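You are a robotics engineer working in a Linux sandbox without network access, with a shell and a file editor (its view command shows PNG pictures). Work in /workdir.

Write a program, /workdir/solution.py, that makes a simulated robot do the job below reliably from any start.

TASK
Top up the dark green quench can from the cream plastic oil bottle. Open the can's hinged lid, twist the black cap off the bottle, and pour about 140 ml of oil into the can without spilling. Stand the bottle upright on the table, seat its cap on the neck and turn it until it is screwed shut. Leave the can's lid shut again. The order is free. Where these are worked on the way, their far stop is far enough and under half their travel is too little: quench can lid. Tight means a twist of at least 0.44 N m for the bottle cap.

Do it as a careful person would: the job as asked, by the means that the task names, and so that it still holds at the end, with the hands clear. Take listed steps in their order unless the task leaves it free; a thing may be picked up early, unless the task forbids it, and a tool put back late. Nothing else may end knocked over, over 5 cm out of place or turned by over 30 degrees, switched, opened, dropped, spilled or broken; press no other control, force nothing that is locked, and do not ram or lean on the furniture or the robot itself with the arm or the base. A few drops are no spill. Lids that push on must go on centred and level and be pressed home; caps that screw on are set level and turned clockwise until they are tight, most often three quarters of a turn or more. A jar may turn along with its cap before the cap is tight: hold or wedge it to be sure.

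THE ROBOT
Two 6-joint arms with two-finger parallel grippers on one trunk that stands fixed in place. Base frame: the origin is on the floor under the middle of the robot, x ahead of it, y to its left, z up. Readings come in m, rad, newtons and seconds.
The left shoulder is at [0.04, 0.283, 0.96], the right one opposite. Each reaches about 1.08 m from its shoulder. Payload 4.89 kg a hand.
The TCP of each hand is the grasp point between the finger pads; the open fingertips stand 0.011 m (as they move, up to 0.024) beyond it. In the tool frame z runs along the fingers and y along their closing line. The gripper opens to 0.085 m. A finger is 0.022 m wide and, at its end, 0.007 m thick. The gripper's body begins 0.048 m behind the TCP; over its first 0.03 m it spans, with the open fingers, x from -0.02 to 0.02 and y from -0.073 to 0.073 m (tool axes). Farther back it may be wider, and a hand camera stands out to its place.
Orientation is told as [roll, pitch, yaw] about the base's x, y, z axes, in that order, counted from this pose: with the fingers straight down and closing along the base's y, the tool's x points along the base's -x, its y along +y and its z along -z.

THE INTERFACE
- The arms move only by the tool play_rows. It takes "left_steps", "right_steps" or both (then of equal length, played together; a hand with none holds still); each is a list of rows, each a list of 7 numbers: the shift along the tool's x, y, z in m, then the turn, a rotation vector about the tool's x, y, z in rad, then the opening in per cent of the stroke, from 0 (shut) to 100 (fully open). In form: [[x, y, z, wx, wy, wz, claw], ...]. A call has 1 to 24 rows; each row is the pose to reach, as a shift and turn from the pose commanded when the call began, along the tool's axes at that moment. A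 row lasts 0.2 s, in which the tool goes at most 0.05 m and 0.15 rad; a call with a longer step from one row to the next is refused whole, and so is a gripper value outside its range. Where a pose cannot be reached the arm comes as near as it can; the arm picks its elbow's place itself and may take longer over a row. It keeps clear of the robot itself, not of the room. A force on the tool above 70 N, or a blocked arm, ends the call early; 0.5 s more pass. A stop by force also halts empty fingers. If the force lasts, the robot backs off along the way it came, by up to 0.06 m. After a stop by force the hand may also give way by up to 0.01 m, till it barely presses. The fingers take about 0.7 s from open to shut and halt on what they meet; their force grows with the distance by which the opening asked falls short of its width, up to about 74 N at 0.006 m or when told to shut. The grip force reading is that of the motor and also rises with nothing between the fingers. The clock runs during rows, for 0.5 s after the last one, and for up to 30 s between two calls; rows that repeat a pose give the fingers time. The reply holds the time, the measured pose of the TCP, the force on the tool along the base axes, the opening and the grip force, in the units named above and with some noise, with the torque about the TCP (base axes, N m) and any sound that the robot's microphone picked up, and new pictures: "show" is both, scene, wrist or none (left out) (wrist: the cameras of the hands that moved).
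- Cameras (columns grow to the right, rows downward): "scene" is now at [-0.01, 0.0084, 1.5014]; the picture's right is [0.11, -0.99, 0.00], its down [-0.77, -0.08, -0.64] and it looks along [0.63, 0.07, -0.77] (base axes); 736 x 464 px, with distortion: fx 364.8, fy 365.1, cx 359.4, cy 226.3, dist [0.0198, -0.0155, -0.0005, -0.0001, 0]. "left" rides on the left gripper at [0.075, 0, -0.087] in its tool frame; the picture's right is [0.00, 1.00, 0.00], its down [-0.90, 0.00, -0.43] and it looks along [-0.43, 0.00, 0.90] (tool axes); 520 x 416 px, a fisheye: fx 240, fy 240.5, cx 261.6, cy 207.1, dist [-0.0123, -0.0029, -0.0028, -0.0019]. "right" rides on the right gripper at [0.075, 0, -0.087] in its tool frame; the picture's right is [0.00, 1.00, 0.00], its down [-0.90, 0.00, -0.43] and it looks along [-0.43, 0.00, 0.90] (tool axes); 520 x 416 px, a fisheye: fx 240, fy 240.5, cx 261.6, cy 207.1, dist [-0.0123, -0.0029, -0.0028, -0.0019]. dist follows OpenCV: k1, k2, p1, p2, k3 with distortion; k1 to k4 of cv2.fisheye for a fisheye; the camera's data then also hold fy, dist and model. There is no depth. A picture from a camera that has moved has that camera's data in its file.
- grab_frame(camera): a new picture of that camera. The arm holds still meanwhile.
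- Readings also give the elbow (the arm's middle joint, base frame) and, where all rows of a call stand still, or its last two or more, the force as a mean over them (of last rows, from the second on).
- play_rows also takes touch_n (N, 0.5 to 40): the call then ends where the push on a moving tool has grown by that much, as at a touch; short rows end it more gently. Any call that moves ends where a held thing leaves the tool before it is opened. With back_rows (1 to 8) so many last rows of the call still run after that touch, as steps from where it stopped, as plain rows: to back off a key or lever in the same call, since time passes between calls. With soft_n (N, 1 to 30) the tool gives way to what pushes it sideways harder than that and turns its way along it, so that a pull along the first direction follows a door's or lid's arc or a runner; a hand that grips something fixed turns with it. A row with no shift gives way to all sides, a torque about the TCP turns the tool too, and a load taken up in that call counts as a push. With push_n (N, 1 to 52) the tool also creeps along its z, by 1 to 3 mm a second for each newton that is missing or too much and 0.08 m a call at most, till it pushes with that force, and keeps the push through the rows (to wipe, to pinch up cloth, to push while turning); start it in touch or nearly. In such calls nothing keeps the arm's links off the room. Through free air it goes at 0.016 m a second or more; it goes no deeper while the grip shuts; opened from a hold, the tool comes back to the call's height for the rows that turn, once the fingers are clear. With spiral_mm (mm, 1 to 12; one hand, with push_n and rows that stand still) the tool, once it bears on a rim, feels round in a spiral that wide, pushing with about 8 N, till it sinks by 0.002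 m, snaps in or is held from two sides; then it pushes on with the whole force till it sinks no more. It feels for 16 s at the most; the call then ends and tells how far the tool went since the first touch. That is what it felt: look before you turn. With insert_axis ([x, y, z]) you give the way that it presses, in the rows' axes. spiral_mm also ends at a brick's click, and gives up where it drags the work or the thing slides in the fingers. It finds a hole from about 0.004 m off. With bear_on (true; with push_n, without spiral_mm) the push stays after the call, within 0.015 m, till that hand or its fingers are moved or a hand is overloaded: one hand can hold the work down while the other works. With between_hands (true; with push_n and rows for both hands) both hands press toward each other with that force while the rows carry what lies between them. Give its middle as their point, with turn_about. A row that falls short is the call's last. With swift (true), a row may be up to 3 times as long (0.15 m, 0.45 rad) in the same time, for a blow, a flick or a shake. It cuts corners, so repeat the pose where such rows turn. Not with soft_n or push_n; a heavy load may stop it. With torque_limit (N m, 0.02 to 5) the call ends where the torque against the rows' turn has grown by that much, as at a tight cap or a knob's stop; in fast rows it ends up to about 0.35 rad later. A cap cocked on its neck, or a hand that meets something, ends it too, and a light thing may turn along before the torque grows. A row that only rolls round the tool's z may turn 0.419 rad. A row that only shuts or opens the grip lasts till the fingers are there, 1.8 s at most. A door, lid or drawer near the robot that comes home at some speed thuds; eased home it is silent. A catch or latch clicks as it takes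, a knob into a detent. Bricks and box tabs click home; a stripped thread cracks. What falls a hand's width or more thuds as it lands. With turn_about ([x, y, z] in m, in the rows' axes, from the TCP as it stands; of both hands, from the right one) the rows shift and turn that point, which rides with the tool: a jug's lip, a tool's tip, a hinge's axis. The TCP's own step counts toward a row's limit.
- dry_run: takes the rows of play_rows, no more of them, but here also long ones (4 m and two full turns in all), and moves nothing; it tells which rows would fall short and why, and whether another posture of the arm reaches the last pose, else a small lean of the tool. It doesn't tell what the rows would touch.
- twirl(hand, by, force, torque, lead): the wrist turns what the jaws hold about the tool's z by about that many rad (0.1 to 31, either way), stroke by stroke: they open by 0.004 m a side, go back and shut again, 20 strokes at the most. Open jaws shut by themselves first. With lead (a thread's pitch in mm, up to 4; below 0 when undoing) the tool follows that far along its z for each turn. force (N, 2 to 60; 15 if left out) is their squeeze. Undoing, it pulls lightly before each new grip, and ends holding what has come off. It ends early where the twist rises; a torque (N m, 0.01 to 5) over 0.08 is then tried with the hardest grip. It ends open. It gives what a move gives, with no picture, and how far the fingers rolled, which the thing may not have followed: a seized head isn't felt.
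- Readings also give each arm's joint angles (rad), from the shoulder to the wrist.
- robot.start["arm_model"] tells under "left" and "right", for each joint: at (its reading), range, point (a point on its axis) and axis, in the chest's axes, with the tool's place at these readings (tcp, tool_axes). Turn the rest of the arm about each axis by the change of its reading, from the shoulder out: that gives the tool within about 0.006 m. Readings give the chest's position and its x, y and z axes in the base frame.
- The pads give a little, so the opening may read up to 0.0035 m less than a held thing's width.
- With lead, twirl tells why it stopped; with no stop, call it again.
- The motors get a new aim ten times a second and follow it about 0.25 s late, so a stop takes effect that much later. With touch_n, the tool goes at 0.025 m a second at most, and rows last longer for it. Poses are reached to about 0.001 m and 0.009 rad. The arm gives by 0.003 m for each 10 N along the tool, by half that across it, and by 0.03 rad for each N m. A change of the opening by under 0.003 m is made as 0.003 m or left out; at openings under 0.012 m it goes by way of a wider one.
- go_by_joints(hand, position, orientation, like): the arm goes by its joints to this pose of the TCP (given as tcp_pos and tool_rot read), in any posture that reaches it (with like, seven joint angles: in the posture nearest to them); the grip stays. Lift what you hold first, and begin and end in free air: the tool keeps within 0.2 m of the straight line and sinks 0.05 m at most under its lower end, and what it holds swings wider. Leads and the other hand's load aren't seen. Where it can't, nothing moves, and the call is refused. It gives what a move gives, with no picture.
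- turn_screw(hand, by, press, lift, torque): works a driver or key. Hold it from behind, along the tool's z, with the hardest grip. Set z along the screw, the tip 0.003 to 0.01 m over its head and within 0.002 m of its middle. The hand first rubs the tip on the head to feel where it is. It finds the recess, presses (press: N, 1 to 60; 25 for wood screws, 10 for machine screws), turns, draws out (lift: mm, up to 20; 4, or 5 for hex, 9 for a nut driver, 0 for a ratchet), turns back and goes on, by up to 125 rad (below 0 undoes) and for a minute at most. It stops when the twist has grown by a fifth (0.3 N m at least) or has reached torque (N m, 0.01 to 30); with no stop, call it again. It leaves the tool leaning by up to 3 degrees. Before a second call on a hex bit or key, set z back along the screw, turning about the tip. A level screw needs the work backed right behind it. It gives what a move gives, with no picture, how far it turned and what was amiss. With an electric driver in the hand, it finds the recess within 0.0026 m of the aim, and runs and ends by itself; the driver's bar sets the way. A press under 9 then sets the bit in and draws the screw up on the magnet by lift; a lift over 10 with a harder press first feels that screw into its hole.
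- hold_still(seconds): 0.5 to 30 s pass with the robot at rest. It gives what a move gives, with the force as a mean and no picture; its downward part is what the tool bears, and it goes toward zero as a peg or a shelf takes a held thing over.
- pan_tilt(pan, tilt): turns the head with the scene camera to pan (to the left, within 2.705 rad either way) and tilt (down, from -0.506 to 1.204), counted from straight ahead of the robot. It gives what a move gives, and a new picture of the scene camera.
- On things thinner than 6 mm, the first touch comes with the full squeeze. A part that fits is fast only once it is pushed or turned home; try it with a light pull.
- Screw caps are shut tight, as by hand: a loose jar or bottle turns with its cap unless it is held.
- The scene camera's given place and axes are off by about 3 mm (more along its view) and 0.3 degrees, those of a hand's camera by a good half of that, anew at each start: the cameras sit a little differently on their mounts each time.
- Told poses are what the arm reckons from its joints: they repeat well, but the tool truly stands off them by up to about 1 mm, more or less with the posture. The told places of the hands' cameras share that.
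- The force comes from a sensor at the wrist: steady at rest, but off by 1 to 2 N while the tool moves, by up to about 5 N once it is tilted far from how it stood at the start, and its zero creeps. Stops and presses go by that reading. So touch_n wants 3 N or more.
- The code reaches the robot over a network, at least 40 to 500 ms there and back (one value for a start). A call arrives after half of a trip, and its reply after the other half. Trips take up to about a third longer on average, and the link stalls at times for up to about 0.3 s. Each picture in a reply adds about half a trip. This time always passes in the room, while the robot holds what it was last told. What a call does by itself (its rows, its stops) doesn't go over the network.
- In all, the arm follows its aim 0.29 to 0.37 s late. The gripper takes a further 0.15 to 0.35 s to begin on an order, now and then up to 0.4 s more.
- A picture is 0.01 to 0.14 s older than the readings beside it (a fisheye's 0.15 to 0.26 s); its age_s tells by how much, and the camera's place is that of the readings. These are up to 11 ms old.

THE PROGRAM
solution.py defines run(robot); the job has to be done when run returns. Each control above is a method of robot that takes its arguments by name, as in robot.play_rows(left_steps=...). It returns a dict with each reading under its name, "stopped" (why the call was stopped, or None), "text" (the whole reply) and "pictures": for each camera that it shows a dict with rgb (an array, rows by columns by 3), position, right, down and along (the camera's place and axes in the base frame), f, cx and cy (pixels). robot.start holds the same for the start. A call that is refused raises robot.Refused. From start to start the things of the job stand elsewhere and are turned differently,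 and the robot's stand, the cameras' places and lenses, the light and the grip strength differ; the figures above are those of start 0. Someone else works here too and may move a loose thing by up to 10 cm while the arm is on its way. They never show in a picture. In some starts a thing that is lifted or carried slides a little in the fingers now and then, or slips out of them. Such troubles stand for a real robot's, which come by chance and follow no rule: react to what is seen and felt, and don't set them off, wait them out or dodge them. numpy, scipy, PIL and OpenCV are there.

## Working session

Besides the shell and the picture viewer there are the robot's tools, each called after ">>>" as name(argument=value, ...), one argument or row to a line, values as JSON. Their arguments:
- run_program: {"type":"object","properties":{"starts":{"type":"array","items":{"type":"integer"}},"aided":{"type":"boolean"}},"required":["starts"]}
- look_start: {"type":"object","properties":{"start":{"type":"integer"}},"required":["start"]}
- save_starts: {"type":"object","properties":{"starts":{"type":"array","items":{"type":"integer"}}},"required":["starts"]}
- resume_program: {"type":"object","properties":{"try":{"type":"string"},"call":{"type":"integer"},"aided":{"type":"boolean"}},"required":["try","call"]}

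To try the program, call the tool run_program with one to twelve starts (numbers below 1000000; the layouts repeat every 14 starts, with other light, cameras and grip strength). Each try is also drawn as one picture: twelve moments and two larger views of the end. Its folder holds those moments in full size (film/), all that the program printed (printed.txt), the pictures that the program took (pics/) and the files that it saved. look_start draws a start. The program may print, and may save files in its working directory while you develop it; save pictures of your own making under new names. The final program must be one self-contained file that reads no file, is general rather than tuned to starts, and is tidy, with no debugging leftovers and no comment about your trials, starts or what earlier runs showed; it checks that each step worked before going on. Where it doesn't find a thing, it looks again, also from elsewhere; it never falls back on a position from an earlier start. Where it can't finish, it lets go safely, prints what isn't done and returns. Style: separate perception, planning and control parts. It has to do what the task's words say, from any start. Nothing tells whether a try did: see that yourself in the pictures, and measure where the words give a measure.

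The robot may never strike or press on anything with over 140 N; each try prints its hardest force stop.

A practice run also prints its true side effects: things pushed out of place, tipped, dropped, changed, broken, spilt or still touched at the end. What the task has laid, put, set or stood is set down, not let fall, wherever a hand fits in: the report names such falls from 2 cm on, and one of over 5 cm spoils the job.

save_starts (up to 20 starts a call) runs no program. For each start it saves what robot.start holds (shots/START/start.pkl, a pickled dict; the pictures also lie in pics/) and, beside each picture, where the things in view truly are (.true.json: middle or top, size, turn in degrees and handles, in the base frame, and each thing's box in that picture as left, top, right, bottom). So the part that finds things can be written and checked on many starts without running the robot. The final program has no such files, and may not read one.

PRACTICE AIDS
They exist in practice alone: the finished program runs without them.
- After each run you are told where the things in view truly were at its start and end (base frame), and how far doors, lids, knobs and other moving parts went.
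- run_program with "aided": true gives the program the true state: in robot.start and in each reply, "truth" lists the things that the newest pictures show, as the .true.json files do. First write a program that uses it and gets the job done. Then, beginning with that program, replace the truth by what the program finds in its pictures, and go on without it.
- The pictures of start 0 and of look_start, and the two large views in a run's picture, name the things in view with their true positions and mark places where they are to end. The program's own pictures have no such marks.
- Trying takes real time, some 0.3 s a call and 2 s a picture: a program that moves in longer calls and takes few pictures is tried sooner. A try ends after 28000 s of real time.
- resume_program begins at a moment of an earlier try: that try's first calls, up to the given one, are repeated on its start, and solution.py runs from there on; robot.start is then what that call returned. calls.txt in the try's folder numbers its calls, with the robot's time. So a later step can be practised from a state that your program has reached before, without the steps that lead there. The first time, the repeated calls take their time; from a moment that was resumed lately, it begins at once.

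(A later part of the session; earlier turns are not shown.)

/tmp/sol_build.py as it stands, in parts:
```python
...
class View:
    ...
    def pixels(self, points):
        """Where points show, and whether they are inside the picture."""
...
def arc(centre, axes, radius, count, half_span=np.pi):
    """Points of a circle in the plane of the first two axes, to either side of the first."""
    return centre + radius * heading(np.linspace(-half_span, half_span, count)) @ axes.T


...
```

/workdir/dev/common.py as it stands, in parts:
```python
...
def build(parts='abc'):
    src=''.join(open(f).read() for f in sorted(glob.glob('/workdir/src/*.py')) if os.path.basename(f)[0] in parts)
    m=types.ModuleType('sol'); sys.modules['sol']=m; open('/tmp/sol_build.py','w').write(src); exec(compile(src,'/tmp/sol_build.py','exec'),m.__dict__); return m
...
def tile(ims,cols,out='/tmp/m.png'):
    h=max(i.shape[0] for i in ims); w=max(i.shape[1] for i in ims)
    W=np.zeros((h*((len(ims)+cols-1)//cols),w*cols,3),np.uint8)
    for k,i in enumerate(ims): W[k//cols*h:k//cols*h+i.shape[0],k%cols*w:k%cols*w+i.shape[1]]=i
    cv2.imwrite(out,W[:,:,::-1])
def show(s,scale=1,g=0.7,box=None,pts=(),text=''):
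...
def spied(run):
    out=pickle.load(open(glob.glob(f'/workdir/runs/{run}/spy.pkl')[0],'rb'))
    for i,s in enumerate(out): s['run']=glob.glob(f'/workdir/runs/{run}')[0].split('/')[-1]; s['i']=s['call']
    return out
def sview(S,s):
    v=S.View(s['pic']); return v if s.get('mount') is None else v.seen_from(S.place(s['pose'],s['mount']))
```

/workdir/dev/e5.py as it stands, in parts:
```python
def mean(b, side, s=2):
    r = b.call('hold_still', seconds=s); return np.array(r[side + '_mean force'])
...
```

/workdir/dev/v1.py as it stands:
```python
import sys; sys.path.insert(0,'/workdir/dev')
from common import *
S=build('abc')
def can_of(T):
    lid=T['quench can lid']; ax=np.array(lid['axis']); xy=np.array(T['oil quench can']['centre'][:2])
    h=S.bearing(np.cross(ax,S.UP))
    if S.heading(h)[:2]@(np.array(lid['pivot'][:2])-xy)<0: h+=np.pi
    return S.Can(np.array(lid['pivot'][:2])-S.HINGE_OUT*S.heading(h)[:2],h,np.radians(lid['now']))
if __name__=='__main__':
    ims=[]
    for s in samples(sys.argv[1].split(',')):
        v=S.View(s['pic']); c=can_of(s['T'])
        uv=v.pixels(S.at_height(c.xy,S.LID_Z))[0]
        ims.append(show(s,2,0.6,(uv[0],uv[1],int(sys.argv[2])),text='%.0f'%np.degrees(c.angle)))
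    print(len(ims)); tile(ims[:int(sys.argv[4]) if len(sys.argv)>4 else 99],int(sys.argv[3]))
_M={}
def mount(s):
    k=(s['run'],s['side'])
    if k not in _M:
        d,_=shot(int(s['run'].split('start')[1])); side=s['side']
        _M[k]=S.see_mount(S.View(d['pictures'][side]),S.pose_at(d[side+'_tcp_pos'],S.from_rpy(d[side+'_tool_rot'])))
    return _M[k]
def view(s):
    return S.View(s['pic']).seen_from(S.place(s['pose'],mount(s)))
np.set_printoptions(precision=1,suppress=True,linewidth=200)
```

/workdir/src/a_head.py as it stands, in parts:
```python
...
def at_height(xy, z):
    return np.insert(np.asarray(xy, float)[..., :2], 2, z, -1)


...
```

>>> run_program(
  starts=[21,23,24,25,26,27],
  aided=true,
)

```text
start 21: the program ran to its end; ended at 435 s after 216 calls; force stops 0; side effects: none; picture: runs/018_start21/film.png
truly, at the start (base frame, m): quench can lid middle [0.829, -0.263, 0.976], turned to -0.0 degrees (shut 0.0, open 105.0); quenching oil bottle middle [0.701, 0.049, 0.889], turned -127.0 degrees; oil quench can middle [0.831, -0.262, 0.88], turned -70.0 degrees; welding table top [0.822, -0.24, 0.79], turned -90.0 degrees; bottle cap middle [0.701, 0.049, 0.983], turned -127.0 degrees
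truly, at the end (base frame, m): quench can lid middle [0.829, -0.263, 0.976], turned to -0.0 degrees (shut 0.0, open 105.0); quenching oil bottle middle [0.71, 0.053, 0.889], turned -125.0 degrees; oil quench can middle [0.831, -0.262, 0.88], turned -70.0 degrees; welding table top [0.822, -0.24, 0.79], turned -90.0 degrees
truly, parts that move: quench can lid turns from 0 (shut) to 105 (open) degrees: -0 at the start, -0 to 94.9 on the way, -0 at the end
tilt_step ml 59 step 0.42
   #101 200s plan_tilt_step ml 80 step 0.00
   #102 201s plan_tilt_step ml 91 step 0.24
   #103 203s plan_tilt_step ml 96 step 0.76
   #104 204s plan_tilt_step ml 115 step 0.00
   #105 206s plan_tilt_step ml 125 step 0.00
   #106 207s plan_tilt_step ml 132 step 0.00
   #107 209s plan_tilt_step ml 136 step 0.00
   #108 210s plan_tilt_step ml 139 step 0.06
   #109 212s plan_tilt_step ml 141 step 0.04
   #110 214s plan_tilt_step ml 145 step 0.00
   #111 215s plan_tilt_step ml 146 step 0.00
   #112 217s plan_tilt_step ml 148 step 0.20
   #113 218s plan_tilt_step ml 148 step 0.20
   #114 220s plan_tilt_step NONE 151
   #118 224s see_held_bottle grip [0.1 0.  1.5] pitch -1.4 err [ 1.2  0.4 -0. ]
   #118 224s see_oil_depth 14.23
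   #122 228s see_held_bottle grip [ 0.  -0.   1.4] pitch -1.2 err [1.5 0.2 0.1]
   #122 228s see_oil_depth 14.23
   #126 232s see_held_bottle grip [ 0.1 -0.1  1.5] pitch -1.3 err [0.8 0.6 0.3]
   #126 232s see_oil_depth 13.79
   #128 238s == screw the cap shut
   #132 246s see_held_bottle grip [-0.2 -0.2  0.6] pitch -0.3 err [-0.5  0.  -0.5]
   #135 255s [play_rows] ["stopped in row 10 (right hand): the force on the tool changed by as much as was asked; the commanded pose now lies on the row's line, as far along as the tool got"]
   #139 259s see_held_bottle grip [-0.8 -0.2 -0.2] pitch -0.5 err [-0.5 -0.2 -0.5]
   #144 264s see_held_bottle grip [-0.7 -0.   1. ] pitch -0.6 err [ 0.4  0.7 -0.2]
   #147 268s see_bottle_top [0.4 1.3] cap in hand [-1.  -0.6 12.2] tilt 0
   #151 274s see_bottle_top [-0.8  0.8] cap in hand [ 0.8 -0.9 13.1] tilt 0
   #158 290s [play_rows] ["stopped in row 20 (left hand): the force on the tool changed by as much as was asked; the commanded pose now lies on the row's line, as far along as the tool got"]
   #160 291s see_cap_gap 6.2 cap [ 0.  0. 98.]
   #167 304s see_bottle_top [0.3 1.1] cap in hand [74.5  0.  67. ] tilt 0
   #170 309s see_bottle_top [-0.   0.7] cap in hand [74.3  0.  67.2] tilt 0
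   #179 351s [twirl] ['fingers rolled: 4.381', 'strokes: 4', 'stopped: the twist at the wrist rose to the torque asked for']
   #185 358s see_cap_gap 2.0 cap [ 0.  0. 95.]
   #185 358s == leave the bottle standing
   #192 368s see_standing_bottle [-0.6  1.3]
   #192 368s == shut the lid
   #198 382s see_can ('[3. 1.]', 'hinge -0.1 angle 93.9 true 94.9')
   #215 430s see_can ('[-0.2 -0.3]', 'hinge -0.1 angle 0.0 true -0.0')
   #215 430s == draw the hands clear
Poured about 144 ml. The job is done.

start 23: the program ran to its end; ended at 457 s after 214 calls; force stops 0; side effects: none; picture: runs/018_start23/film.png
truly, at the start (base frame, m): quench can lid middle [0.853, -0.069, 0.976], turned to -0.0 degrees (shut 0.0, open 105.0); quenching oil bottle middle [0.584, 0.104, 0.889], turned 169.0 degrees; oil quench can middle [0.852, -0.067, 0.88], turned 45.0 degrees; welding table top [0.772, -0.04, 0.79], turned -90.0 degrees; bottle cap middle [0.584, 0.104, 0.983], turned 169.0 degrees
truly, at the end (base frame, m): quench can lid middle [0.854, -0.068, 0.976], turned to -0.0 degrees (shut 0.0, open 105.0); quenching oil bottle middle [0.588, 0.107, 0.889], turned 174.0 degrees; oil quench can middle [0.852, -0.067, 0.88], turned 45.0 degrees; welding table top [0.772, -0.04, 0.79], turned -90.0 degrees
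truly, parts that move: quench can lid turns from 0 (shut) to 105 (open) degrees: -0 at the start, -0 to 105 on the way, -0 at the end
 0.08
   #103 214s plan_tilt_step ml 106 step 0.36
   #104 216s plan_tilt_step ml 112 step 0.41
   #105 218s plan_tilt_step ml 117 step 0.47
   #106 220s plan_tilt_step ml 128 step 0.04
   #107 221s plan_tilt_step ml 137 step 0.00
   #108 223s plan_tilt_step ml 142 step 0.00
   #109 225s plan_tilt_step ml 146 step 0.00
   #110 227s plan_tilt_step NONE 150
   #114 231s see_held_bottle grip [-1.2 -0.  -0.3] pitch 0.5 err [-0.1  0.5 -0.9]
   #114 231s see_oil_depth 14.15
   #118 236s see_held_bottle grip [-1.1 -0.1 -0.3] pitch 0.4 err [ 0.   0.7 -1.6]
   #118 236s see_oil_depth 13.91
   #122 240s see_held_bottle grip [-1.2  0.1 -0.2] pitch 0.3 err [ 0.2  0.2 -1.3]
   #122 240s see_oil_depth 14.48
   #124 247s == screw the cap shut
   #128 254s see_held_bottle grip [-0.8 -0.   0. ] pitch -0.8 err [ 0.2  0.6 -0.6]
   #131 264s [play_rows] ["stopped in row 11 (right hand): the force on the tool changed by as much as was asked; the commanded pose now lies on the row's line, as far along as the tool got"]
   #135 268s see_held_bottle grip [-1.3 -0.8 -2.2] pitch -0.8 err [-0.2 -0.4 -1. ]
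   #140 274s see_held_bottle grip [-1.  -0.1  0.8] pitch -0.2 err [ 0.1  0.  -1.1]
   #143 280s see_bottle_top [-0.   0.1] cap in hand [ 0.7 -0.9 16.4] tilt 1
   #146 285s see_bottle_top [ 0.8 -0.7] cap in hand [ 1.7  0.  16.3] tilt 0
   #153 301s [play_rows] ["stopped in row 14 (left hand): the force on the tool changed by as much as was asked; the commanded pose now lies on the row's line, as far along as the tool got"]
   #155 302s see_cap_gap 13.8 cap [ -1.  -1. 107.]
   #156 308s [play_rows] ['the left tool went since the first touch: [0.0013, 0.0007, -0.0094]', 'stopped in row 2 (left hand): it sank and bears again, or is held from two sides; the commanded pose is now the measured one']
   #158 309s see_cap_gap 5.4 cap [ 1.  0. 98.]
   #165 323s see_bottle_top [0.1 0.3] cap in hand [75.1 -0.6 66.4] tilt 0
   #168 328s see_bottle_top [ 0.6 -0.4] cap in hand [74.9 -0.1 66.8] tilt 0
   #177 372s [twirl] ['fingers rolled: 4.451', 'strokes: 4', 'stopped: the twist at the wrist rose to the torque asked for']
   #183 379s see_cap_gap 2.0 cap [ 0.  0. 95.]
   #183 379s == leave the bottle standing
   #190 390s see_standing_bottle [-1.7 -0.5]
   #190 390s == shut the lid
   #197 406s see_can ('[1.4 3. ]', 'hinge 1.1 angle 104.5 true 105.0')
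   #212 450s see_can ('[-0.3  0.1]', 'hinge -0.4 angle 0.0 true -0.0')
   #212 450s == draw the hands clear
Poured about 138 ml. The job is done.

start 24: the program ran to its end; ended at 491 s after 233 calls; force stops 0; side effects: none; picture: runs/018_start24/film.png
truly, at the start (base frame, m): quench can lid middle [0.877, -0.239, 0.976], turned to -0.0 degrees (shut 0.0, open 105.0); quenching oil bottle middle [0.536, -0.051, 0.889], turned -10.0 degrees; oil quench can middle [0.875, -0.238, 0.88], turned 74.0 degrees; welding table top [0.723, 0.01, 0.79], turned -90.0 degrees; bottle cap middle [0.536, -0.051, 0.983], turned -10.0 degrees
truly, at the end (base frame, m): quench can lid middle [0.877, -0.239, 0.976], turned to -0.0 degrees (shut 0.0, open 105.0); quenching oil bottle middle [0.537, -0.045, 0.889], turned -5.0 degrees; oil quench can middle [0.875, -0.238, 0.88], turned 74.0 degrees; welding table top [0.723, 0.01, 0.79], turned -90.0 degrees
truly, parts that move: quench can lid turns from 0 (shut) to 105 (open) degrees: -0 at the start, -0 to 105 on the way, -0 at the end
tilt_step ml 127 step 0.22
   #106 221s plan_tilt_step ml 131 step 0.20
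   #107 223s plan_tilt_step ml 136 step 0.11
   #108 225s plan_tilt_step ml 141 step 0.00
   #109 226s plan_tilt_step ml 144 step 0.00
   #110 228s plan_tilt_step ml 146 step 0.00
   #111 230s plan_tilt_step ml 147 step 0.20
   #112 232s plan_tilt_step ml 148 step 0.20
   #113 234s plan_tilt_step NONE 152
   #117 238s see_held_bottle grip [-0.2  0.4 -0.1] pitch 0.1 err [ 0.5 -1.7  0.8]
   #117 238s see_oil_depth 14.04
   #121 243s see_held_bottle grip [-0.2  0.3 -0.1] pitch 0.1 err [ 0.7 -1.7  0.3]
   #121 243s see_oil_depth 14.23
   #125 247s see_held_bottle grip [-0.1  0.4  0. ] pitch -0.1 err [ 0.2 -0.8 -0.3]
   #125 247s see_oil_depth 13.76
   #127 254s == screw the cap shut
   #132 264s see_held_bottle grip [-5.3  0.4 -3.8] pitch -2.3 err [ 0.5 -0.9 -0.4]
   #135 273s [play_rows] ["stopped in row 7 (right hand): the force on the tool changed by as much as was asked; the commanded pose now lies on the row's line, as far along as the tool got"]
   #139 277s see_held_bottle grip [-5.9 -0.3 -4. ] pitch -1.9 err [ 0.8 -1.7 -0. ]
   #144 284s see_held_bottle grip [0.1 0.2 0.8] pitch -0.4 err [ 0.5 -0.8 -0.3]
   #148 289s see_bottle_top [-0.6  0.7] cap in hand [-0.9  0.4 15.6] tilt 1
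   #151 295s see_bottle_top [-0.9 -0.2] cap in hand [-0.2 -0.2 15.2] tilt 1
   #158 312s [play_rows] ["stopped in row 19 (left hand): the force on the tool changed by as much as was asked; the commanded pose now lies on the row's line, as far along as the tool got"]
   #160 313s see_cap_gap 4.8 cap [ 0.  0. 98.]
   #167 328s see_bottle_top NONE
   #170 333s see_bottle_top NONE
Trouble while trying to screw the cap shut: the bottle's top is not to be made out.
   #176 342s see_bottle_top NONE
   #179 348s see_bottle_top NONE
Trouble while trying to screw the cap shut: the bottle's top is not to be made out.
   #185 357s see_bottle_top NONE
   #188 362s see_bottle_top [0.3 0.1] cap in hand [74.9  1.  67.2] tilt 0
   #197 407s [twirl] ['fingers rolled: 4.8', 'strokes: 4', 'stopped: the twist at the wrist rose to the torque asked for']
   #203 414s see_cap_gap 2.2 cap [ 0.  0. 95.]
   #203 414s == leave the bottle standing
   #210 426s see_standing_bottle [ 0.4 -1.4]
   #210 426s == shut the lid
   #216 441s see_can ('[-2.1 -2.4]', 'hinge -0.1 angle 102.4 true 105.0')
   #231 484s see_can ('[ 0.5 -3. ]', 'hinge -0.2 angle 0.0 true -0.0')
   #231 484s == draw the hands clear
Poured about 137 ml. The job is done.

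start 25: the program ran to its end; ended at 319 s after 266 calls; force stops 0; side effects: oil bottle is still touched; oil bottle/cap is still touched; picture: runs/018_start25/film.png
truly, at the start (base frame, m): quench can lid middle [0.835, -0.259, 0.976], turned to -0.0 degrees (shut 0.0, open 105.0); quenching oil bottle middle [0.724, 0.148, 0.889], turned 157.0 degrees; oil quench can middle [0.837, -0.259, 0.88], turned -94.0 degrees; welding table top [0.823, -0.04, 0.79], turned -90.0 degrees; bottle cap middle [0.724, 0.148, 0.983], turned 157.0 degrees
truly, at the end (base frame, m): quench can lid middle [0.903, -0.263, 1.035], turned to 94.4 degrees (shut 0.0, open 105.0); quenching oil bottle middle [0.726, 0.15, 0.889], turned 145.0 degrees; oil quench can middle [0.837, -0.259, 0.88], turned -94.0 degrees; welding table top [0.823, -0.04, 0.79], turned -90.0 degrees; bottle cap middle [0.815, -0.183, 1.078], turned 91.0 degrees; beeswax tin middle [1.052, 0.22, 0.801], turned -90.0 degrees
truly, parts that move: quench can lid turns from 0 (shut) to 105 (open) degrees: -0 at the start, -0 to 94.4 on the way, 94.4 at the end
tanding: the bottle did not meet the table.
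   #219 272s see_held_bottle NONE
   #221 273s see_held_bottle NONE
   #223 276s [play_rows] ["stopped in row 3 (right hand): the force on the tool changed by as much as was asked; the commanded pose now lies on the row's line, as far along as the tool got"]
   #225 277s see_held_bottle NONE
   #227 279s see_held_bottle NONE
   #229 281s [play_rows] ["stopped in row 3 (right hand): the force on the tool changed by as much as was asked; the commanded pose now lies on the row's line, as far along as the tool got"]
   #231 282s see_held_bottle NONE
   #233 284s see_held_bottle NONE
   #235 286s [play_rows] ["stopped in row 3 (right hand): the force on the tool changed by as much as was asked; the commanded pose now lies on the row's line, as far along as the tool got"]
Trouble while trying to leave the bottle standing: the bottle did not meet the table.
   #237 287s see_held_bottle NONE
   #239 289s see_held_bottle NONE
   #241 291s [play_rows] ["stopped in row 3 (right hand): the force on the tool changed by as much as was asked; the commanded pose now lies on the row's line, as far along as the tool got"]
   #243 292s see_held_bottle NONE
   #245 294s see_held_bottle NONE
   #247 296s [play_rows] ["stopped in row 3 (right hand): the force on the tool changed by as much as was asked; the commanded pose now lies on the row's line, as far along as the tool got"]
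   #249 298s see_held_bottle NONE
   #251 299s see_held_bottle NONE
   #253 302s [play_rows] ["stopped in row 3 (right hand): the force on the tool changed by as much as was asked; the commanded pose now lies on the row's line, as far along as the tool got"]
Trouble while trying to leave the bottle standing: the bottle did not meet the table.
   #253 302s == shut the lid
   #257 309s see_can ('[ 1.6 -0. ]', 'hinge -0.6 angle 94.3 true 94.4')
Trouble while trying to shut the lid: no clear way to swing the lid.
   #260 312s see_can ('[1.5 0. ]', 'hinge -0.5 angle 94.3 true 94.4')
Trouble while trying to shut the lid: no clear way to swing the lid.
   #263 315s see_can ('[1.5 0. ]', 'hinge -0.5 angle 94.3 true 94.4')
Trouble while trying to shut the lid: no clear way to swing the lid.
   #266 318s see_can ('[ 1.6 -0.1]', 'hinge -0.4 angle 94.1 true 94.4')
Trouble while trying to shut the lid: no clear way to swing the lid.
   #266 318s == draw the hands clear
Poured about 0 ml. Not done: pour the oil; screw the cap shut; leave the bottle standing; shut the lid.

start 26: the program ran to its end; ended at 466 s after 210 calls; force stops 0; side effects: none; picture: runs/018_start26/film.png
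truly, at the start (base frame, m): quench can lid middle [0.748, -0.262, 0.976], turned to -0.0 degrees (shut 0.0, open 105.0); quenching oil bottle middle [0.625, 0.066, 0.889], turned 54.0 degrees; oil quench can middle [0.748, -0.26, 0.88], turned 4.0 degrees; welding table top [0.823, 0.01, 0.79], turned -90.0 degrees; bottle cap middle [0.625, 0.066, 0.983], turned 54.0 degrees
truly, at the end (base frame, m): quench can lid middle [0.748, -0.262, 0.976], turned to -0.0 degrees (shut 0.0, open 105.0); quenching oil bottle middle [0.626, 0.066, 0.889], turned 45.0 degrees; oil quench can middle [0.748, -0.26, 0.88], turned 4.0 degrees; welding table top [0.823, 0.01, 0.79], turned -90.0 degrees; bottle cap middle [0.626, 0.066, 0.983], turned 112.0 degrees
truly, parts that move: quench can lid turns from 0 (shut) to 105 (open) degrees: -0 at the start, -0 to 105 on the way, -0 at the end
ilt_step ml -0 step 2.20
   #95 210s plan_tilt_step ml 6 step 2.20
   #96 212s plan_tilt_step ml 28 step 1.40
   #97 214s plan_tilt_step ml 50 step 1.40
   #98 216s plan_tilt_step ml 80 step 0.11
   #99 218s plan_tilt_step ml 99 step 0.00
   #100 219s plan_tilt_step ml 111 step 0.00
   #101 221s plan_tilt_step ml 118 step 0.23
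   #102 223s plan_tilt_step ml 125 step 0.19
   #103 225s plan_tilt_step ml 131 step 0.09
   #104 227s plan_tilt_step ml 138 step 0.00
   #105 229s plan_tilt_step ml 142 step 0.00
   #106 231s plan_tilt_step ml 144 step 0.01
   #107 233s plan_tilt_step ml 143 step 0.20
   #108 235s plan_tilt_step NONE 148
   #112 240s see_held_bottle grip [-0.2 -0.  -0.5] pitch -1.5 err [ 1.4 -0.9 -0.5]
   #112 240s see_oil_depth 14.12
   #116 244s see_held_bottle grip [-0.2 -0.1 -0.5] pitch -1.8 err [ 1.6 -0.8  0.3]
   #116 244s see_oil_depth 13.79
   #120 249s see_held_bottle grip [-0.1 -0.1 -0.4] pitch -2.0 err [ 1.5 -0.  -0.2]
   #120 249s see_oil_depth 14.00
   #122 256s == screw the cap shut
   #126 264s see_held_bottle grip [-0.3 -0.2 -0.7] pitch -1.8 err [ 1.  -0.  -0.2]
   #129 274s [play_rows] ["stopped in row 11 (left hand): the force on the tool changed by as much as was asked; the commanded pose now lies on the row's line, as far along as the tool got"]
   #133 278s see_held_bottle grip [-0.7 -0.2 -2.5] pitch -1.9 err [ 0.9 -0.4  0.4]
   #138 285s see_held_bottle grip [ 0.6 -0.3  1.4] pitch -0.9 err [ 1.5 -0.5  0.1]
   #142 292s see_bottle_top [-0.2 -0.1] cap in hand [-0.6  0.3  7.9] tilt 1
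   #145 298s see_bottle_top [ 0.5 -0.4] cap in hand [0.  0.1 6.2] tilt 1
   #153 318s [play_rows] ["stopped in row 4 (right hand): the force on the tool changed by as much as was asked; the commanded pose now lies on the row's line, as far along as the tool got"]
   #155 319s see_cap_gap 5.8 cap [ 0.  0. 98.]
   #162 334s see_bottle_top [ 0.2 -0.6] cap in hand [74.9  0.7 67.2] tilt 0
   #165 340s see_bottle_top [ 0.6 -0.3] cap in hand [75.   0.3 67.1] tilt 0
   #174 384s [twirl] ['fingers rolled: 4.346', 'strokes: 4', 'stopped: the twist at the wrist rose to the torque asked for']
   #180 392s see_cap_gap 2.2 cap [ 0. -1. 95.]
   #180 392s == leave the bottle standing
   #187 404s see_standing_bottle [0.4 0.7]
   #187 404s == shut the lid
   #193 416s see_can ('[0.9 2.9]', 'hinge 0.3 angle 101.7 true 105.0')
   #208 461s see_can ('[-0.1 -0.2]', 'hinge 0.5 angle 0.0 true -0.0')
   #208 461s == draw the hands clear
Poured about 138 ml. The job is done.

start 27: the program ran to its end; ended at 438 s after 203 calls; force stops 0; side effects: none; picture: runs/018_start27/film.png
truly, at the start (base frame, m): quench can lid middle [0.571, -0.185, 0.976], turned to -0.0 degrees (shut 0.0, open 105.0); quenching oil bottle middle [0.583, 0.057, 0.889], turned 110.0 degrees; oil quench can middle [0.571, -0.187, 0.88], turned -170.0 degrees; welding table top [0.773, 0.01, 0.79], turned -90.0 degrees; bottle cap middle [0.583, 0.057, 0.983], turned 110.0 degrees
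truly, at the end (base frame, m): quench can lid middle [0.57, -0.185, 0.976], turned to -0.0 degrees (shut 0.0, open 105.0); quenching oil bottle middle [0.577, 0.061, 0.889], turned 104.0 degrees; oil quench can middle [0.571, -0.187, 0.88], turned -170.0 degrees; welding table top [0.773, 0.01, 0.79], turned -90.0 degrees; bottle cap middle [0.577, 0.061, 0.984], turned 165.0 degrees
truly, parts that move: quench can lid turns from 0 (shut) to 105 (open) degrees: -0 at the start, -0 to 105 on the way, -0 at the end
 14 step 1.40
   #95 203s plan_tilt_step ml 32 step 1.40
   #96 205s plan_tilt_step ml 61 step 0.75
   #97 207s plan_tilt_step ml 82 step 0.05
   #98 209s plan_tilt_step ml 102 step 0.00
   #99 210s plan_tilt_step ml 111 step 0.04
   #100 212s plan_tilt_step ml 119 step 0.24
   #101 214s plan_tilt_step ml 123 step 0.34
   #102 216s plan_tilt_step ml 131 step 0.15
   #103 218s plan_tilt_step ml 136 step 0.00
   #104 220s plan_tilt_step ml 142 step 0.00
   #105 222s plan_tilt_step ml 144 step 0.00
   #106 224s plan_tilt_step ml 146 step 0.20
   #107 225s plan_tilt_step ml 147 step 0.20
   #108 227s plan_tilt_step NONE 149
   #112 232s see_held_bottle grip [-0.5  0.2  1.6] pitch -1.2 err [ 1.1 -0.7 -0.2]
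   #112 232s see_oil_depth 14.88
   #116 237s see_held_bottle grip [-0.6  0.1  1.6] pitch -1.2 err [ 1.1 -0.8 -0.1]
   #116 237s see_oil_depth 15.29
   #120 241s see_held_bottle grip [-0.5  0.1  1.6] pitch -1.2 err [ 1.1 -1.1 -0.8]
   #120 241s see_oil_depth 15.41
   #122 248s == screw the cap shut
   #125 252s see_held_bottle grip [-0.4  0.   1.6] pitch -1.4 err [ 0.9 -0.6 -0.1]
   #128 262s [play_rows] ["stopped in row 11 (left hand): the force on the tool changed by as much as was asked; the commanded pose now lies on the row's line, as far along as the tool got"]
   #132 266s see_held_bottle grip [-1.4  0.2 -1.7] pitch -2.2 err [ 0.8  0.1 -0.5]
   #137 273s see_held_bottle grip [-0.4 -0.2  1.6] pitch -1.4 err [ 0.6 -0.3 -0.4]
   #141 279s see_bottle_top [-1.2 -0.2] cap in hand [-0.2  0.5 16.2] tilt 1
   #144 285s see_bottle_top [-1.  -0.2] cap in hand [ 0.9 -0.8 15.4] tilt 1
   #151 302s [play_rows] ["stopped in row 19 (right hand): the force on the tool changed by as much as was asked; the commanded pose now lies on the row's line, as far along as the tool got"]
   #153 304s see_cap_gap 5.8 cap [ 0.  1. 98.]
   #160 318s see_bottle_top [-1.3  0. ] cap in hand [74.8 -0.1 67.3] tilt 0
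   #163 324s see_bottle_top [-1.2 -0.1] cap in hand [75.7 -0.9 67.2] tilt 0
   #172 369s [twirl] ['fingers rolled: 4.817', 'strokes: 4', 'stopped: the twist at the wrist rose to the torque asked for']
   #178 376s see_cap_gap 2.4 cap [ 0.  0. 95.]
   #178 376s == leave the bottle standing
   #184 387s see_standing_bottle [-0.4  1.3]
   #184 387s == shut the lid
   #189 396s see_can ('[-1.5 -1. ]', 'hinge 0.5 angle 105.4 true 105.0')
   #202 434s see_can ('[-1.  -0.5]', 'hinge 0.1 angle 0.0 true -0.0')
   #202 434s == draw the hands clear
Poured about 140 ml. The job is done.
```

```bash
cd /workdir && head -60 runs/018_start25/printed.txt | cut -c1-260; cat dev/common.py dev/cases.py
```

```text
   #0 0s == find the can and the bottle
   #4 6s spot_can [ 5.4 -2.5] at [ 842.5 -262. ]
   #4 6s spot_bottle [-1.5 -2. ] at [722.5 146. ]
   #4 6s == open the lid
   #7 12s see_can ('[0.2 0.8]', 'hinge -0.1 angle 0.0 true -0.0')
   #23 50s see_can ('[2.  1.4]', 'hinge -0.3 angle 94.0 true 94.4')
   #23 50s == take the cap off
   #27 58s spot_bottle [-1.5 -2. ] at [722.5 146. ]
   #32 68s see_standing_bottle [-0.2  1.7]
   #35 71s see_standing_bottle [-0.4  0.6]
   #38 74s see_held_bottle grip [ 0.2 -0.1 -0.1] pitch -0.0 err [-0.7  0.5  0.5]
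   #43 80s see_held_bottle grip [ 0.2 -0.5  0.4] pitch -0.2 err [-0.4  0.9  0.5]
   #46 85s see_bottle_top [0.8 0.3] cap in hand [73.9  0.4 70.6] tilt 0
   #49 90s see_bottle_top [0.6 0.3] cap in hand [74.2 -0.3 70.8] tilt 0
   #58 128s [twirl] ['fingers rolled: -5.76', 'strokes: 3', 'stopped: it has come off its thread and is still held']
   #60 131s == pour the oil
   #63 140s [play_rows] ['stopped in row 6 (right hand): the held thing left the tool; the commanded pose is now the measured one']
   #63 140s FORCE right [ 2.6 -3.4 13.7]
Trouble while trying to pour the oil: the right arm did not get there (stopped in row 6 (right hand): the held thing left the tool; the commanded pose is now the measured one).
   #65 142s see_held_bottle NONE
   #67 143s see_held_bottle NONE
Trouble while trying to pour the oil: the bottle is not to be made out in the hand.
   #69 145s see_held_bottle NONE
   #71 146s see_held_bottle NONE
Trouble while trying to pour the oil: the bottle is not to be made out in the hand.
   #73 148s see_held_bottle NONE
   #75 149s see_held_bottle NONE
Trouble while trying to pour the oil: the bottle is not to be made out in the hand.
   #77 151s see_held_bottle NONE
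   #79 152s see_held_bottle NONE
Trouble while trying to pour the oil: the bottle is not to be made out in the hand.
   #81 154s see_held_bottle NONE
   #83 155s see_held_bottle NONE
Trouble while trying to pour the oil: the bottle is not to be made out in the hand.
   #85 157s see_held_bottle NONE
   #87 158s see_held_bottle NONE
Trouble while trying to pour the oil: the bottle is not to be made out in the hand.
   #89 160s see_held_bottle NONE
   #91 161s see_held_bottle NONE
Trouble while trying to pour the oil: the bottle is not to be made out in the hand.
   #91 161s == screw the cap shut
   #93 163s see_held_bottle NONE
   #95 164s see_held_bottle NONE
   #96 166s FORCE right [ 3.4  2.7 22.9]
   #97 167s [play_rows] ["stopped in row 3 (right hand): the force on the tool changed by as much as was asked; the commanded pose now lies on the row's line, as far along as the tool got"]
   #99 168s see_held_bottle NONE
   #101 170s see_held_bottle NONE
   #102 171s FORCE right [ 4.9  1.2 19. ]
   #103 173s [play_rows] ["stopped in row 3 (right hand): the force on the tool changed by as much as was asked; the commanded pose now lies on the row's line, as far along as the tool got"]
   #105 174s see_held_bottle NONE
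   #107 175s see_held_bottle NONE
   #109 178s [play_rows] ["stopped in row 3 (right hand): the force on the tool changed by as much as was asked; the commanded pose now lies on the row's line, as far along as the tool got"]
Trouble while trying to screw the cap shut: the bottle did not meet the table.
   #111 179s see_held_bottle NONE
   #113 180s see_held_bottle NONE
   #115 183s [play_rows] ["stopped in row 3 (right hand): the force on the tool changed by as much as was asked; the commanded pose now lies on the row's line, as far along as the tool got"]
   #117 184s see_held_bottle NONE
   #119 186s see_held_bottle NONE
   #121 188s [play_rows] ["stopped in row 3 (right hand): the force on the tool changed by as much as was asked; the commanded pose now lies on the row's line, as far along as the tool got"]
   #123 189s see_held_bottle NONE
import sys, json, pickle, time, types, glob, os
import numpy as np
def build(parts='abc'):
    src=''.join(open(f).read() for f in sorted(glob.glob('/workdir/src/*.py')) if os.path.basename(f)[0] in parts)
    m=types.ModuleType('sol'); sys.modules['sol']=m; open('/tmp/sol_build.py','w').write(src); exec(compile(src,'/tmp/sol_build.py','exec'),m.__dict__); return m
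def shot(n):
    d=pickle.load(open(f'/workdir/shots/{n}/start.pkl','rb'))
    T={}
    for c in ('scene','left','right'):
        for t in json.load(open(f'/workdir/shots/{n}/pics/000_{c}.true.json'))['things']: T[t['name']]=t
    return d,T
import cv2
def samples(labels, runs='*'):
    out=[]
    for f in sorted(glob.glob(f'/workdir/runs/{runs}/saved.pkl')):
        for i,s in enumerate(pickle.load(open(f,'rb'))):
            if s['label'] in labels: s['run']=f.split('/')[-2]; s['i']=i; out.append(s)
    return out
def tile(ims,cols,out='/tmp/m.png'):
    h=max(i.shape[0] for i in ims); w=max(i.shape[1] for i in ims)
    W=np.zeros((h*((len(ims)+cols-1)//cols),w*cols,3),np.uint8)
    for k,i in enumerate(ims): W[k//cols*h:k//cols*h+i.shape[0],k%cols*w:k%cols*w+i.shape[1]]=i
    cv2.imwrite(out,W[:,:,::-1])
def show(s,scale=1,g=0.7,box=None,pts=(),text=''):
    im=(255*(np.asarray(s['pic']['rgb'])/255.)**g).astype(np.uint8); o=np.zeros(2)
    if box is not None:
        x,y,r=map(int,box); im=cv2.copyMakeBorder(im,400,400,400,400,0)[y+400-r:y+400+r,x+400-r:x+400+r]; o=np.array([x-r,y-r])
    im=np.ascontiguousarray(cv2.resize(im,None,fx=scale,fy=scale,interpolation=cv2.INTER_CUBIC if scale>1 else cv2.INTER_AREA))
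    for P,col in pts:
        for p in np.reshape(P,(-1,2)):
            if np.isfinite(p).all() and np.abs(p).max()<3000: cv2.circle(im,tuple(np.round(((p-o+.5)*scale-.5)*16).astype(int)),12,col,-1,cv2.LINE_AA,4)
    cv2.putText(im,f"{s['run'][:3]}_{s['run'][9:]} {s['i']} {s['label']} {text}",(3,12),0,0.42,(255,255,0),1); return im

def spied(run):
    out=pickle.load(open(glob.glob(f'/workdir/runs/{run}/spy.pkl')[0],'rb'))
    for i,s in enumerate(out): s['run']=glob.glob(f'/workdir/runs/{run}')[0].split('/')[-1]; s['i']=s['call']
    return out
def sview(S,s):
    v=S.View(s['pic']); return v if s.get('mount') is None else v.seen_from(S.place(s['pose'],s['mount']))
import sys; sys.path.insert(0,'/workdir/dev')
from common import *
from v1 import S, can_of, view
_T={}
def table_of(run):
    n=int(run.split('start')[1])%14
    if n not in _T: _T[n]=S.find_table(S.View(shot(n)[0]['pictures']['scene']))
    return _T[n]
def cases(old, new, runs='*'):
    out=[(s,view(s)) for s in samples(old)] if runs=='*' else []
    for run in sorted(glob.glob('/workdir/runs/%s/spy.pkl'%runs)):
        out+=[(s,sview(S,s)) for s in spied(run.split('/')[-2]) if s['side']!='scene' and new(s)]
    return out
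def is_top(s):
    return 'quench can lid' in s['T'] and s['pose'][2,2]<-.5 and s['label'].split('/')[-1] in ('open','shut','swing','approach') and (s['width']>.08 or s['width']<.04) and s['call']>2
def is_lookout(s): return s['label'].endswith('pour/approach') and abs(s['pose'][2,2])<.1
def is_standoff(s): return s['label'].endswith('open/swing') and .04<s['width']<.06 and s['T']['quench can lid']['now']<5
```

View /workdir/runs/018_start25/film.png

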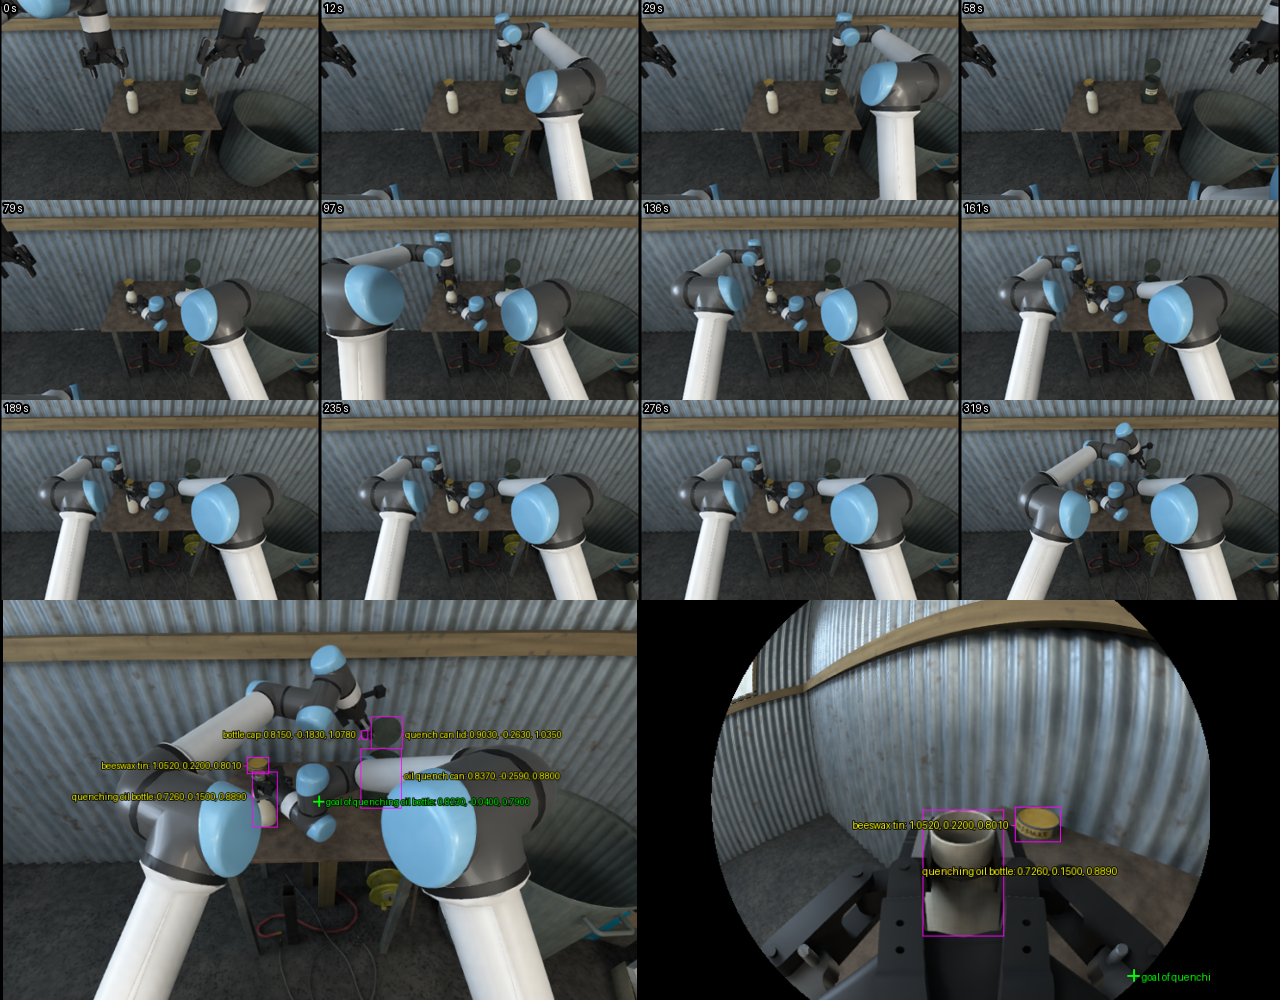

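```bash
cd /workdir && python - <<'EOF'
import sys; sys.path.insert(0,'dev')
from common import *
L=spied('018_start25')
for s in L:
    if s['side']!='scene' and s['call']<110: print(s['call'], s['side'], s['label'], round(s['width'],4), np.round(s['pose'][:3,3],3), {k:(np.round(v['centre'],3).tolist(),v.get('tilt')) for k,v in s['T'].items() if 'bottle' in k})
ims=[show(s) for s in L if s['call'] in (43,65,99)]
tile(ims,3)
EOF
sed -n 58,68p runs/018_start25/calls.txt
```

```text
0 left run/run/__init__/__init__ 0.0853 [0.447 0.16  1.247] {'quenching oil bottle': ([0.724, 0.148, 0.889], 0), 'bottle cap': ([0.724, 0.148, 0.983], 0)}
0 right run/run/__init__/__init__ 0.0853 [ 0.341 -0.184  1.309] {'quenching oil bottle': ([0.724, 0.148, 0.889], 0), 'bottle cap': ([0.724, 0.148, 0.983], 0)}
7 right open 0.0853 [ 0.832 -0.211  1.069] {'quenching oil bottle': ([0.724, 0.148, 0.889], 0), 'bottle cap': ([0.724, 0.148, 0.983], 0)}
10 right open/swing 0.0473 [ 0.807 -0.257  1.058] {'quenching oil bottle': ([0.724, 0.148, 0.889], 0), 'bottle cap': ([0.724, 0.148, 0.983], 0)}
23 right open/swing 0.0473 [ 0.833 -0.221  1.118] {'quenching oil bottle': ([0.724, 0.148, 0.889], 0), 'bottle cap': ([0.724, 0.148, 0.983], 0)}
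32 right unscrew/to_bench/take 0.0853 [0.638 0.075 0.89 ] {'quenching oil bottle': ([0.724, 0.148, 0.889], 0), 'bottle cap': ([0.724, 0.148, 0.983], 0)}
35 right unscrew/to_bench/take 0.0853 [0.678 0.111 0.89 ] {'quenching oil bottle': ([0.724, 0.148, 0.889], 0), 'bottle cap': ([0.724, 0.148, 0.983], 0)}
38 right to_bench/take/close 0.0853 [0.724 0.148 0.89 ] {'quenching oil bottle': ([0.724, 0.148, 0.889], 0), 'bottle cap': ([0.724, 0.148, 0.983], 0)}
43 right take/close/inspect 0.0693 [0.724 0.148 0.89 ] {'quenching oil bottle': ([0.724, 0.148, 0.889], 0), 'bottle cap': ([0.724, 0.148, 0.983], 0)}
46 left unscrew/take_hold/locate 0.0853 [0.764 0.086 1.054] {'quenching oil bottle': ([0.724, 0.148, 0.889], 0), 'bottle cap': ([0.724, 0.148, 0.983], 0)}
49 left unscrew/take_hold/locate 0.0853 [0.786 0.189 1.054] {'quenching oil bottle': ([0.724, 0.148, 0.889], 0), 'bottle cap': ([0.724, 0.148, 0.983], 0)}
65 right approach/lift/inspect 0.0407 [0.724 0.149 0.961] {'quenching oil bottle': ([0.727, 0.151, 0.889], 0), 'bottle cap': ([0.915, 0.257, 0.856], 1)}
67 right approach/lift/inspect 0.0407 [0.724 0.149 0.961] {'quenching oil bottle': ([0.727, 0.151, 0.889], 0), 'bottle cap': ([0.915, 0.257, 0.856], 1)}
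69 right approach/lift/inspect 0.0407 [0.724 0.149 0.961] {'quenching oil bottle': ([0.727, 0.151, 0.889], 0), 'bottle cap': ([0.915, 0.257, 0.856], 1)}
71 right approach/lift/inspect 0.0407 [0.724 0.149 0.961] {'quenching oil bottle': ([0.727, 0.151, 0.889], 0), 'bottle cap': ([0.915, 0.257, 0.856], 1)}
73 right approach/lift/inspect 0.0407 [0.724 0.149 0.961] {'quenching oil bottle': ([0.727, 0.151, 0.889], 0), 'bottle cap': ([0.915, 0.257, 0.856], 1)}
75 right approach/lift/inspect 0.0407 [0.724 0.149 0.961] {'quenching oil bottle': ([0.727, 0.151, 0.889], 0), 'bottle cap': ([0.915, 0.257, 0.856], 1)}
77 right approach/lift/inspect 0.0407 [0.724 0.149 0.961] {'quenching oil bottle': ([0.727, 0.151, 0.889], 0), 'bottle cap': ([0.915, 0.257, 0.856], 1)}
79 right approach/lift/inspect 0.0407 [0.724 0.149 0.961] {'quenching oil bottle': ([0.727, 0.151, 0.889], 0), 'bottle cap': ([0.915, 0.257, 0.856], 1)}
81 right approach/lift/inspect 0.0407 [0.724 0.149 0.961] {'quenching oil bottle': ([0.727, 0.151, 0.889], 0), 'bottle cap': ([0.915, 0.257, 0.856], 1)}
83 right approach/lift/inspect 0.0407 [0.724 0.149 0.961] {'quenching oil bottle': ([0.727, 0.151, 0.889], 0), 'bottle cap': ([0.915, 0.257, 0.856], 1)}
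85 right approach/lift/inspect 0.0407 [0.724 0.149 0.961] {'quenching oil bottle': ([0.727, 0.151, 0.889], 0), 'bottle cap': ([0.915, 0.257, 0.856], 1)}
87 right approach/lift/inspect 0.0407 [0.724 0.149 0.961] {'quenching oil bottle': ([0.727, 0.151, 0.889], 0), 'bottle cap': ([0.915, 0.257, 0.856], 1)}
89 right approach/lift/inspect 0.0407 [0.724 0.149 0.961] {'quenching oil bottle': ([0.727, 0.151, 0.889], 0), 'bottle cap': ([0.915, 0.257, 0.856], 1)}
91 right approach/lift/inspect 0.0407 [0.724 0.149 0.961] {'quenching oil bottle': ([0.727, 0.151, 0.889], 0), 'bottle cap': ([0.915, 0.257, 0.856], 1)}
93 right to_bench/set_down/inspect 0.0407 [0.724 0.149 0.961] {'quenching oil bottle': ([0.727, 0.151, 0.889], 0), 'bottle cap': ([0.915, 0.257, 0.856], 1)}
95 right to_bench/set_down/inspect 0.0407 [0.724 0.149 0.961] {'quenching oil bottle': ([0.727, 0.151, 0.889], 0), 'bottle cap': ([0.915, 0.257, 0.856], 1)}
99 right to_bench/set_down/inspect 0.0328 [0.725 0.148 0.97 ] {'quenching oil bottle': ([0.728, 0.15, 0.889], 0), 'bottle cap': ([0.915, 0.257, 0.856], 1)}
101 right to_bench/set_down/inspect 0.0328 [0.725 0.148 0.97 ] {'quenching oil bottle': ([0.728, 0.15, 0.889], 0), 'bottle cap': ([0.915, 0.257, 0.856], 1)}
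105 right to_bench/set_down/inspect 0.0309 [0.723 0.145 0.973] {'quenching oil bottle': ([0.727, 0.148, 0.889], 1), 'bottle cap': ([0.916, 0.257, 0.856], 1)}
107 right to_bench/set_down/inspect 0.0309 [0.723 0.145 0.973] {'quenching oil bottle': ([0.727, 0.148, 0.889], 1), 'bottle cap': ([0.916, 0.257, 0.856], 1)}
58 128.1 s twirl
59 129.2 s hold_still
60 131.1 s play_rows
61 136.3 s play_rows
62 137.9 s play_rows
63 140.4 s play_rows
64 141.5 s hold_still
65 141.7 s grab_frame
66 143.0 s hold_still
67 143.2 s grab_frame
68 144.6 s hold_still
```

View /tmp/m.png

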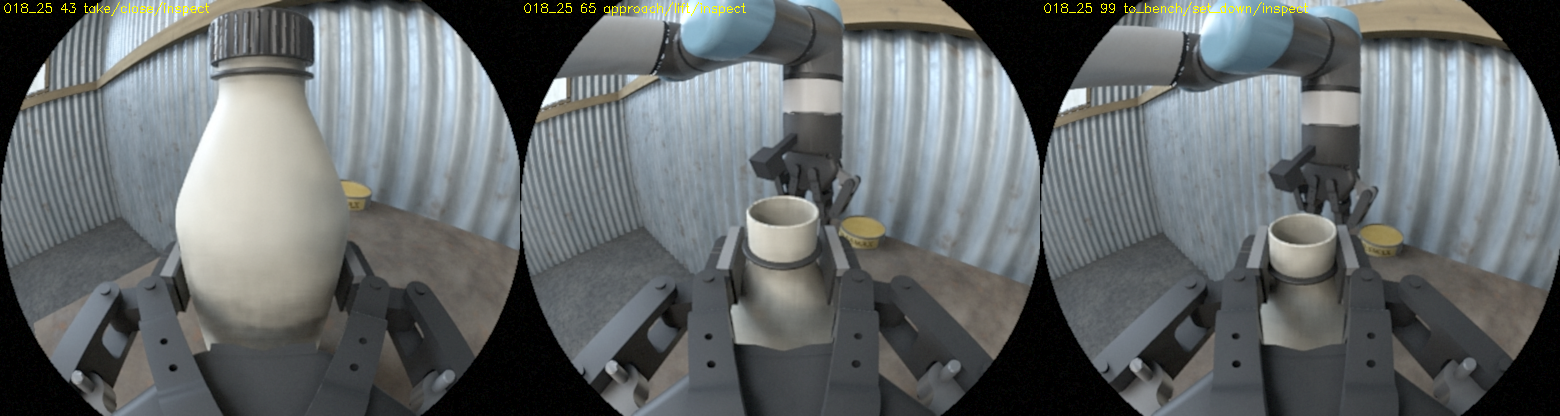

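```bash
cd /workdir && cat > dev/t_top.py <<'EOF'
import sys; sys.path.insert(0,'/workdir/dev')
from common import *
S=build('abc')
L=[s for s in spied('018_start24') if 'locate' in s['label']]
ims=[]
for s in L:
    v=sview(S,s); xy=np.array(s['T']['quenching oil bottle']['centre'][:2])
    c=S.arc(S.at_height(xy,S.TABLE_Z+S.CAP_TOP),np.eye(3),S.CAP_RADIUS-.0005,24)
    uv=v.pixels(c)[0]
    ims.append(show(s,3,box=(*uv.mean(0),55),pts=[(uv,(255,0,0))]))
tile(ims,5)
EOF
python dev/t_top.py
```

```text
(no output)
```

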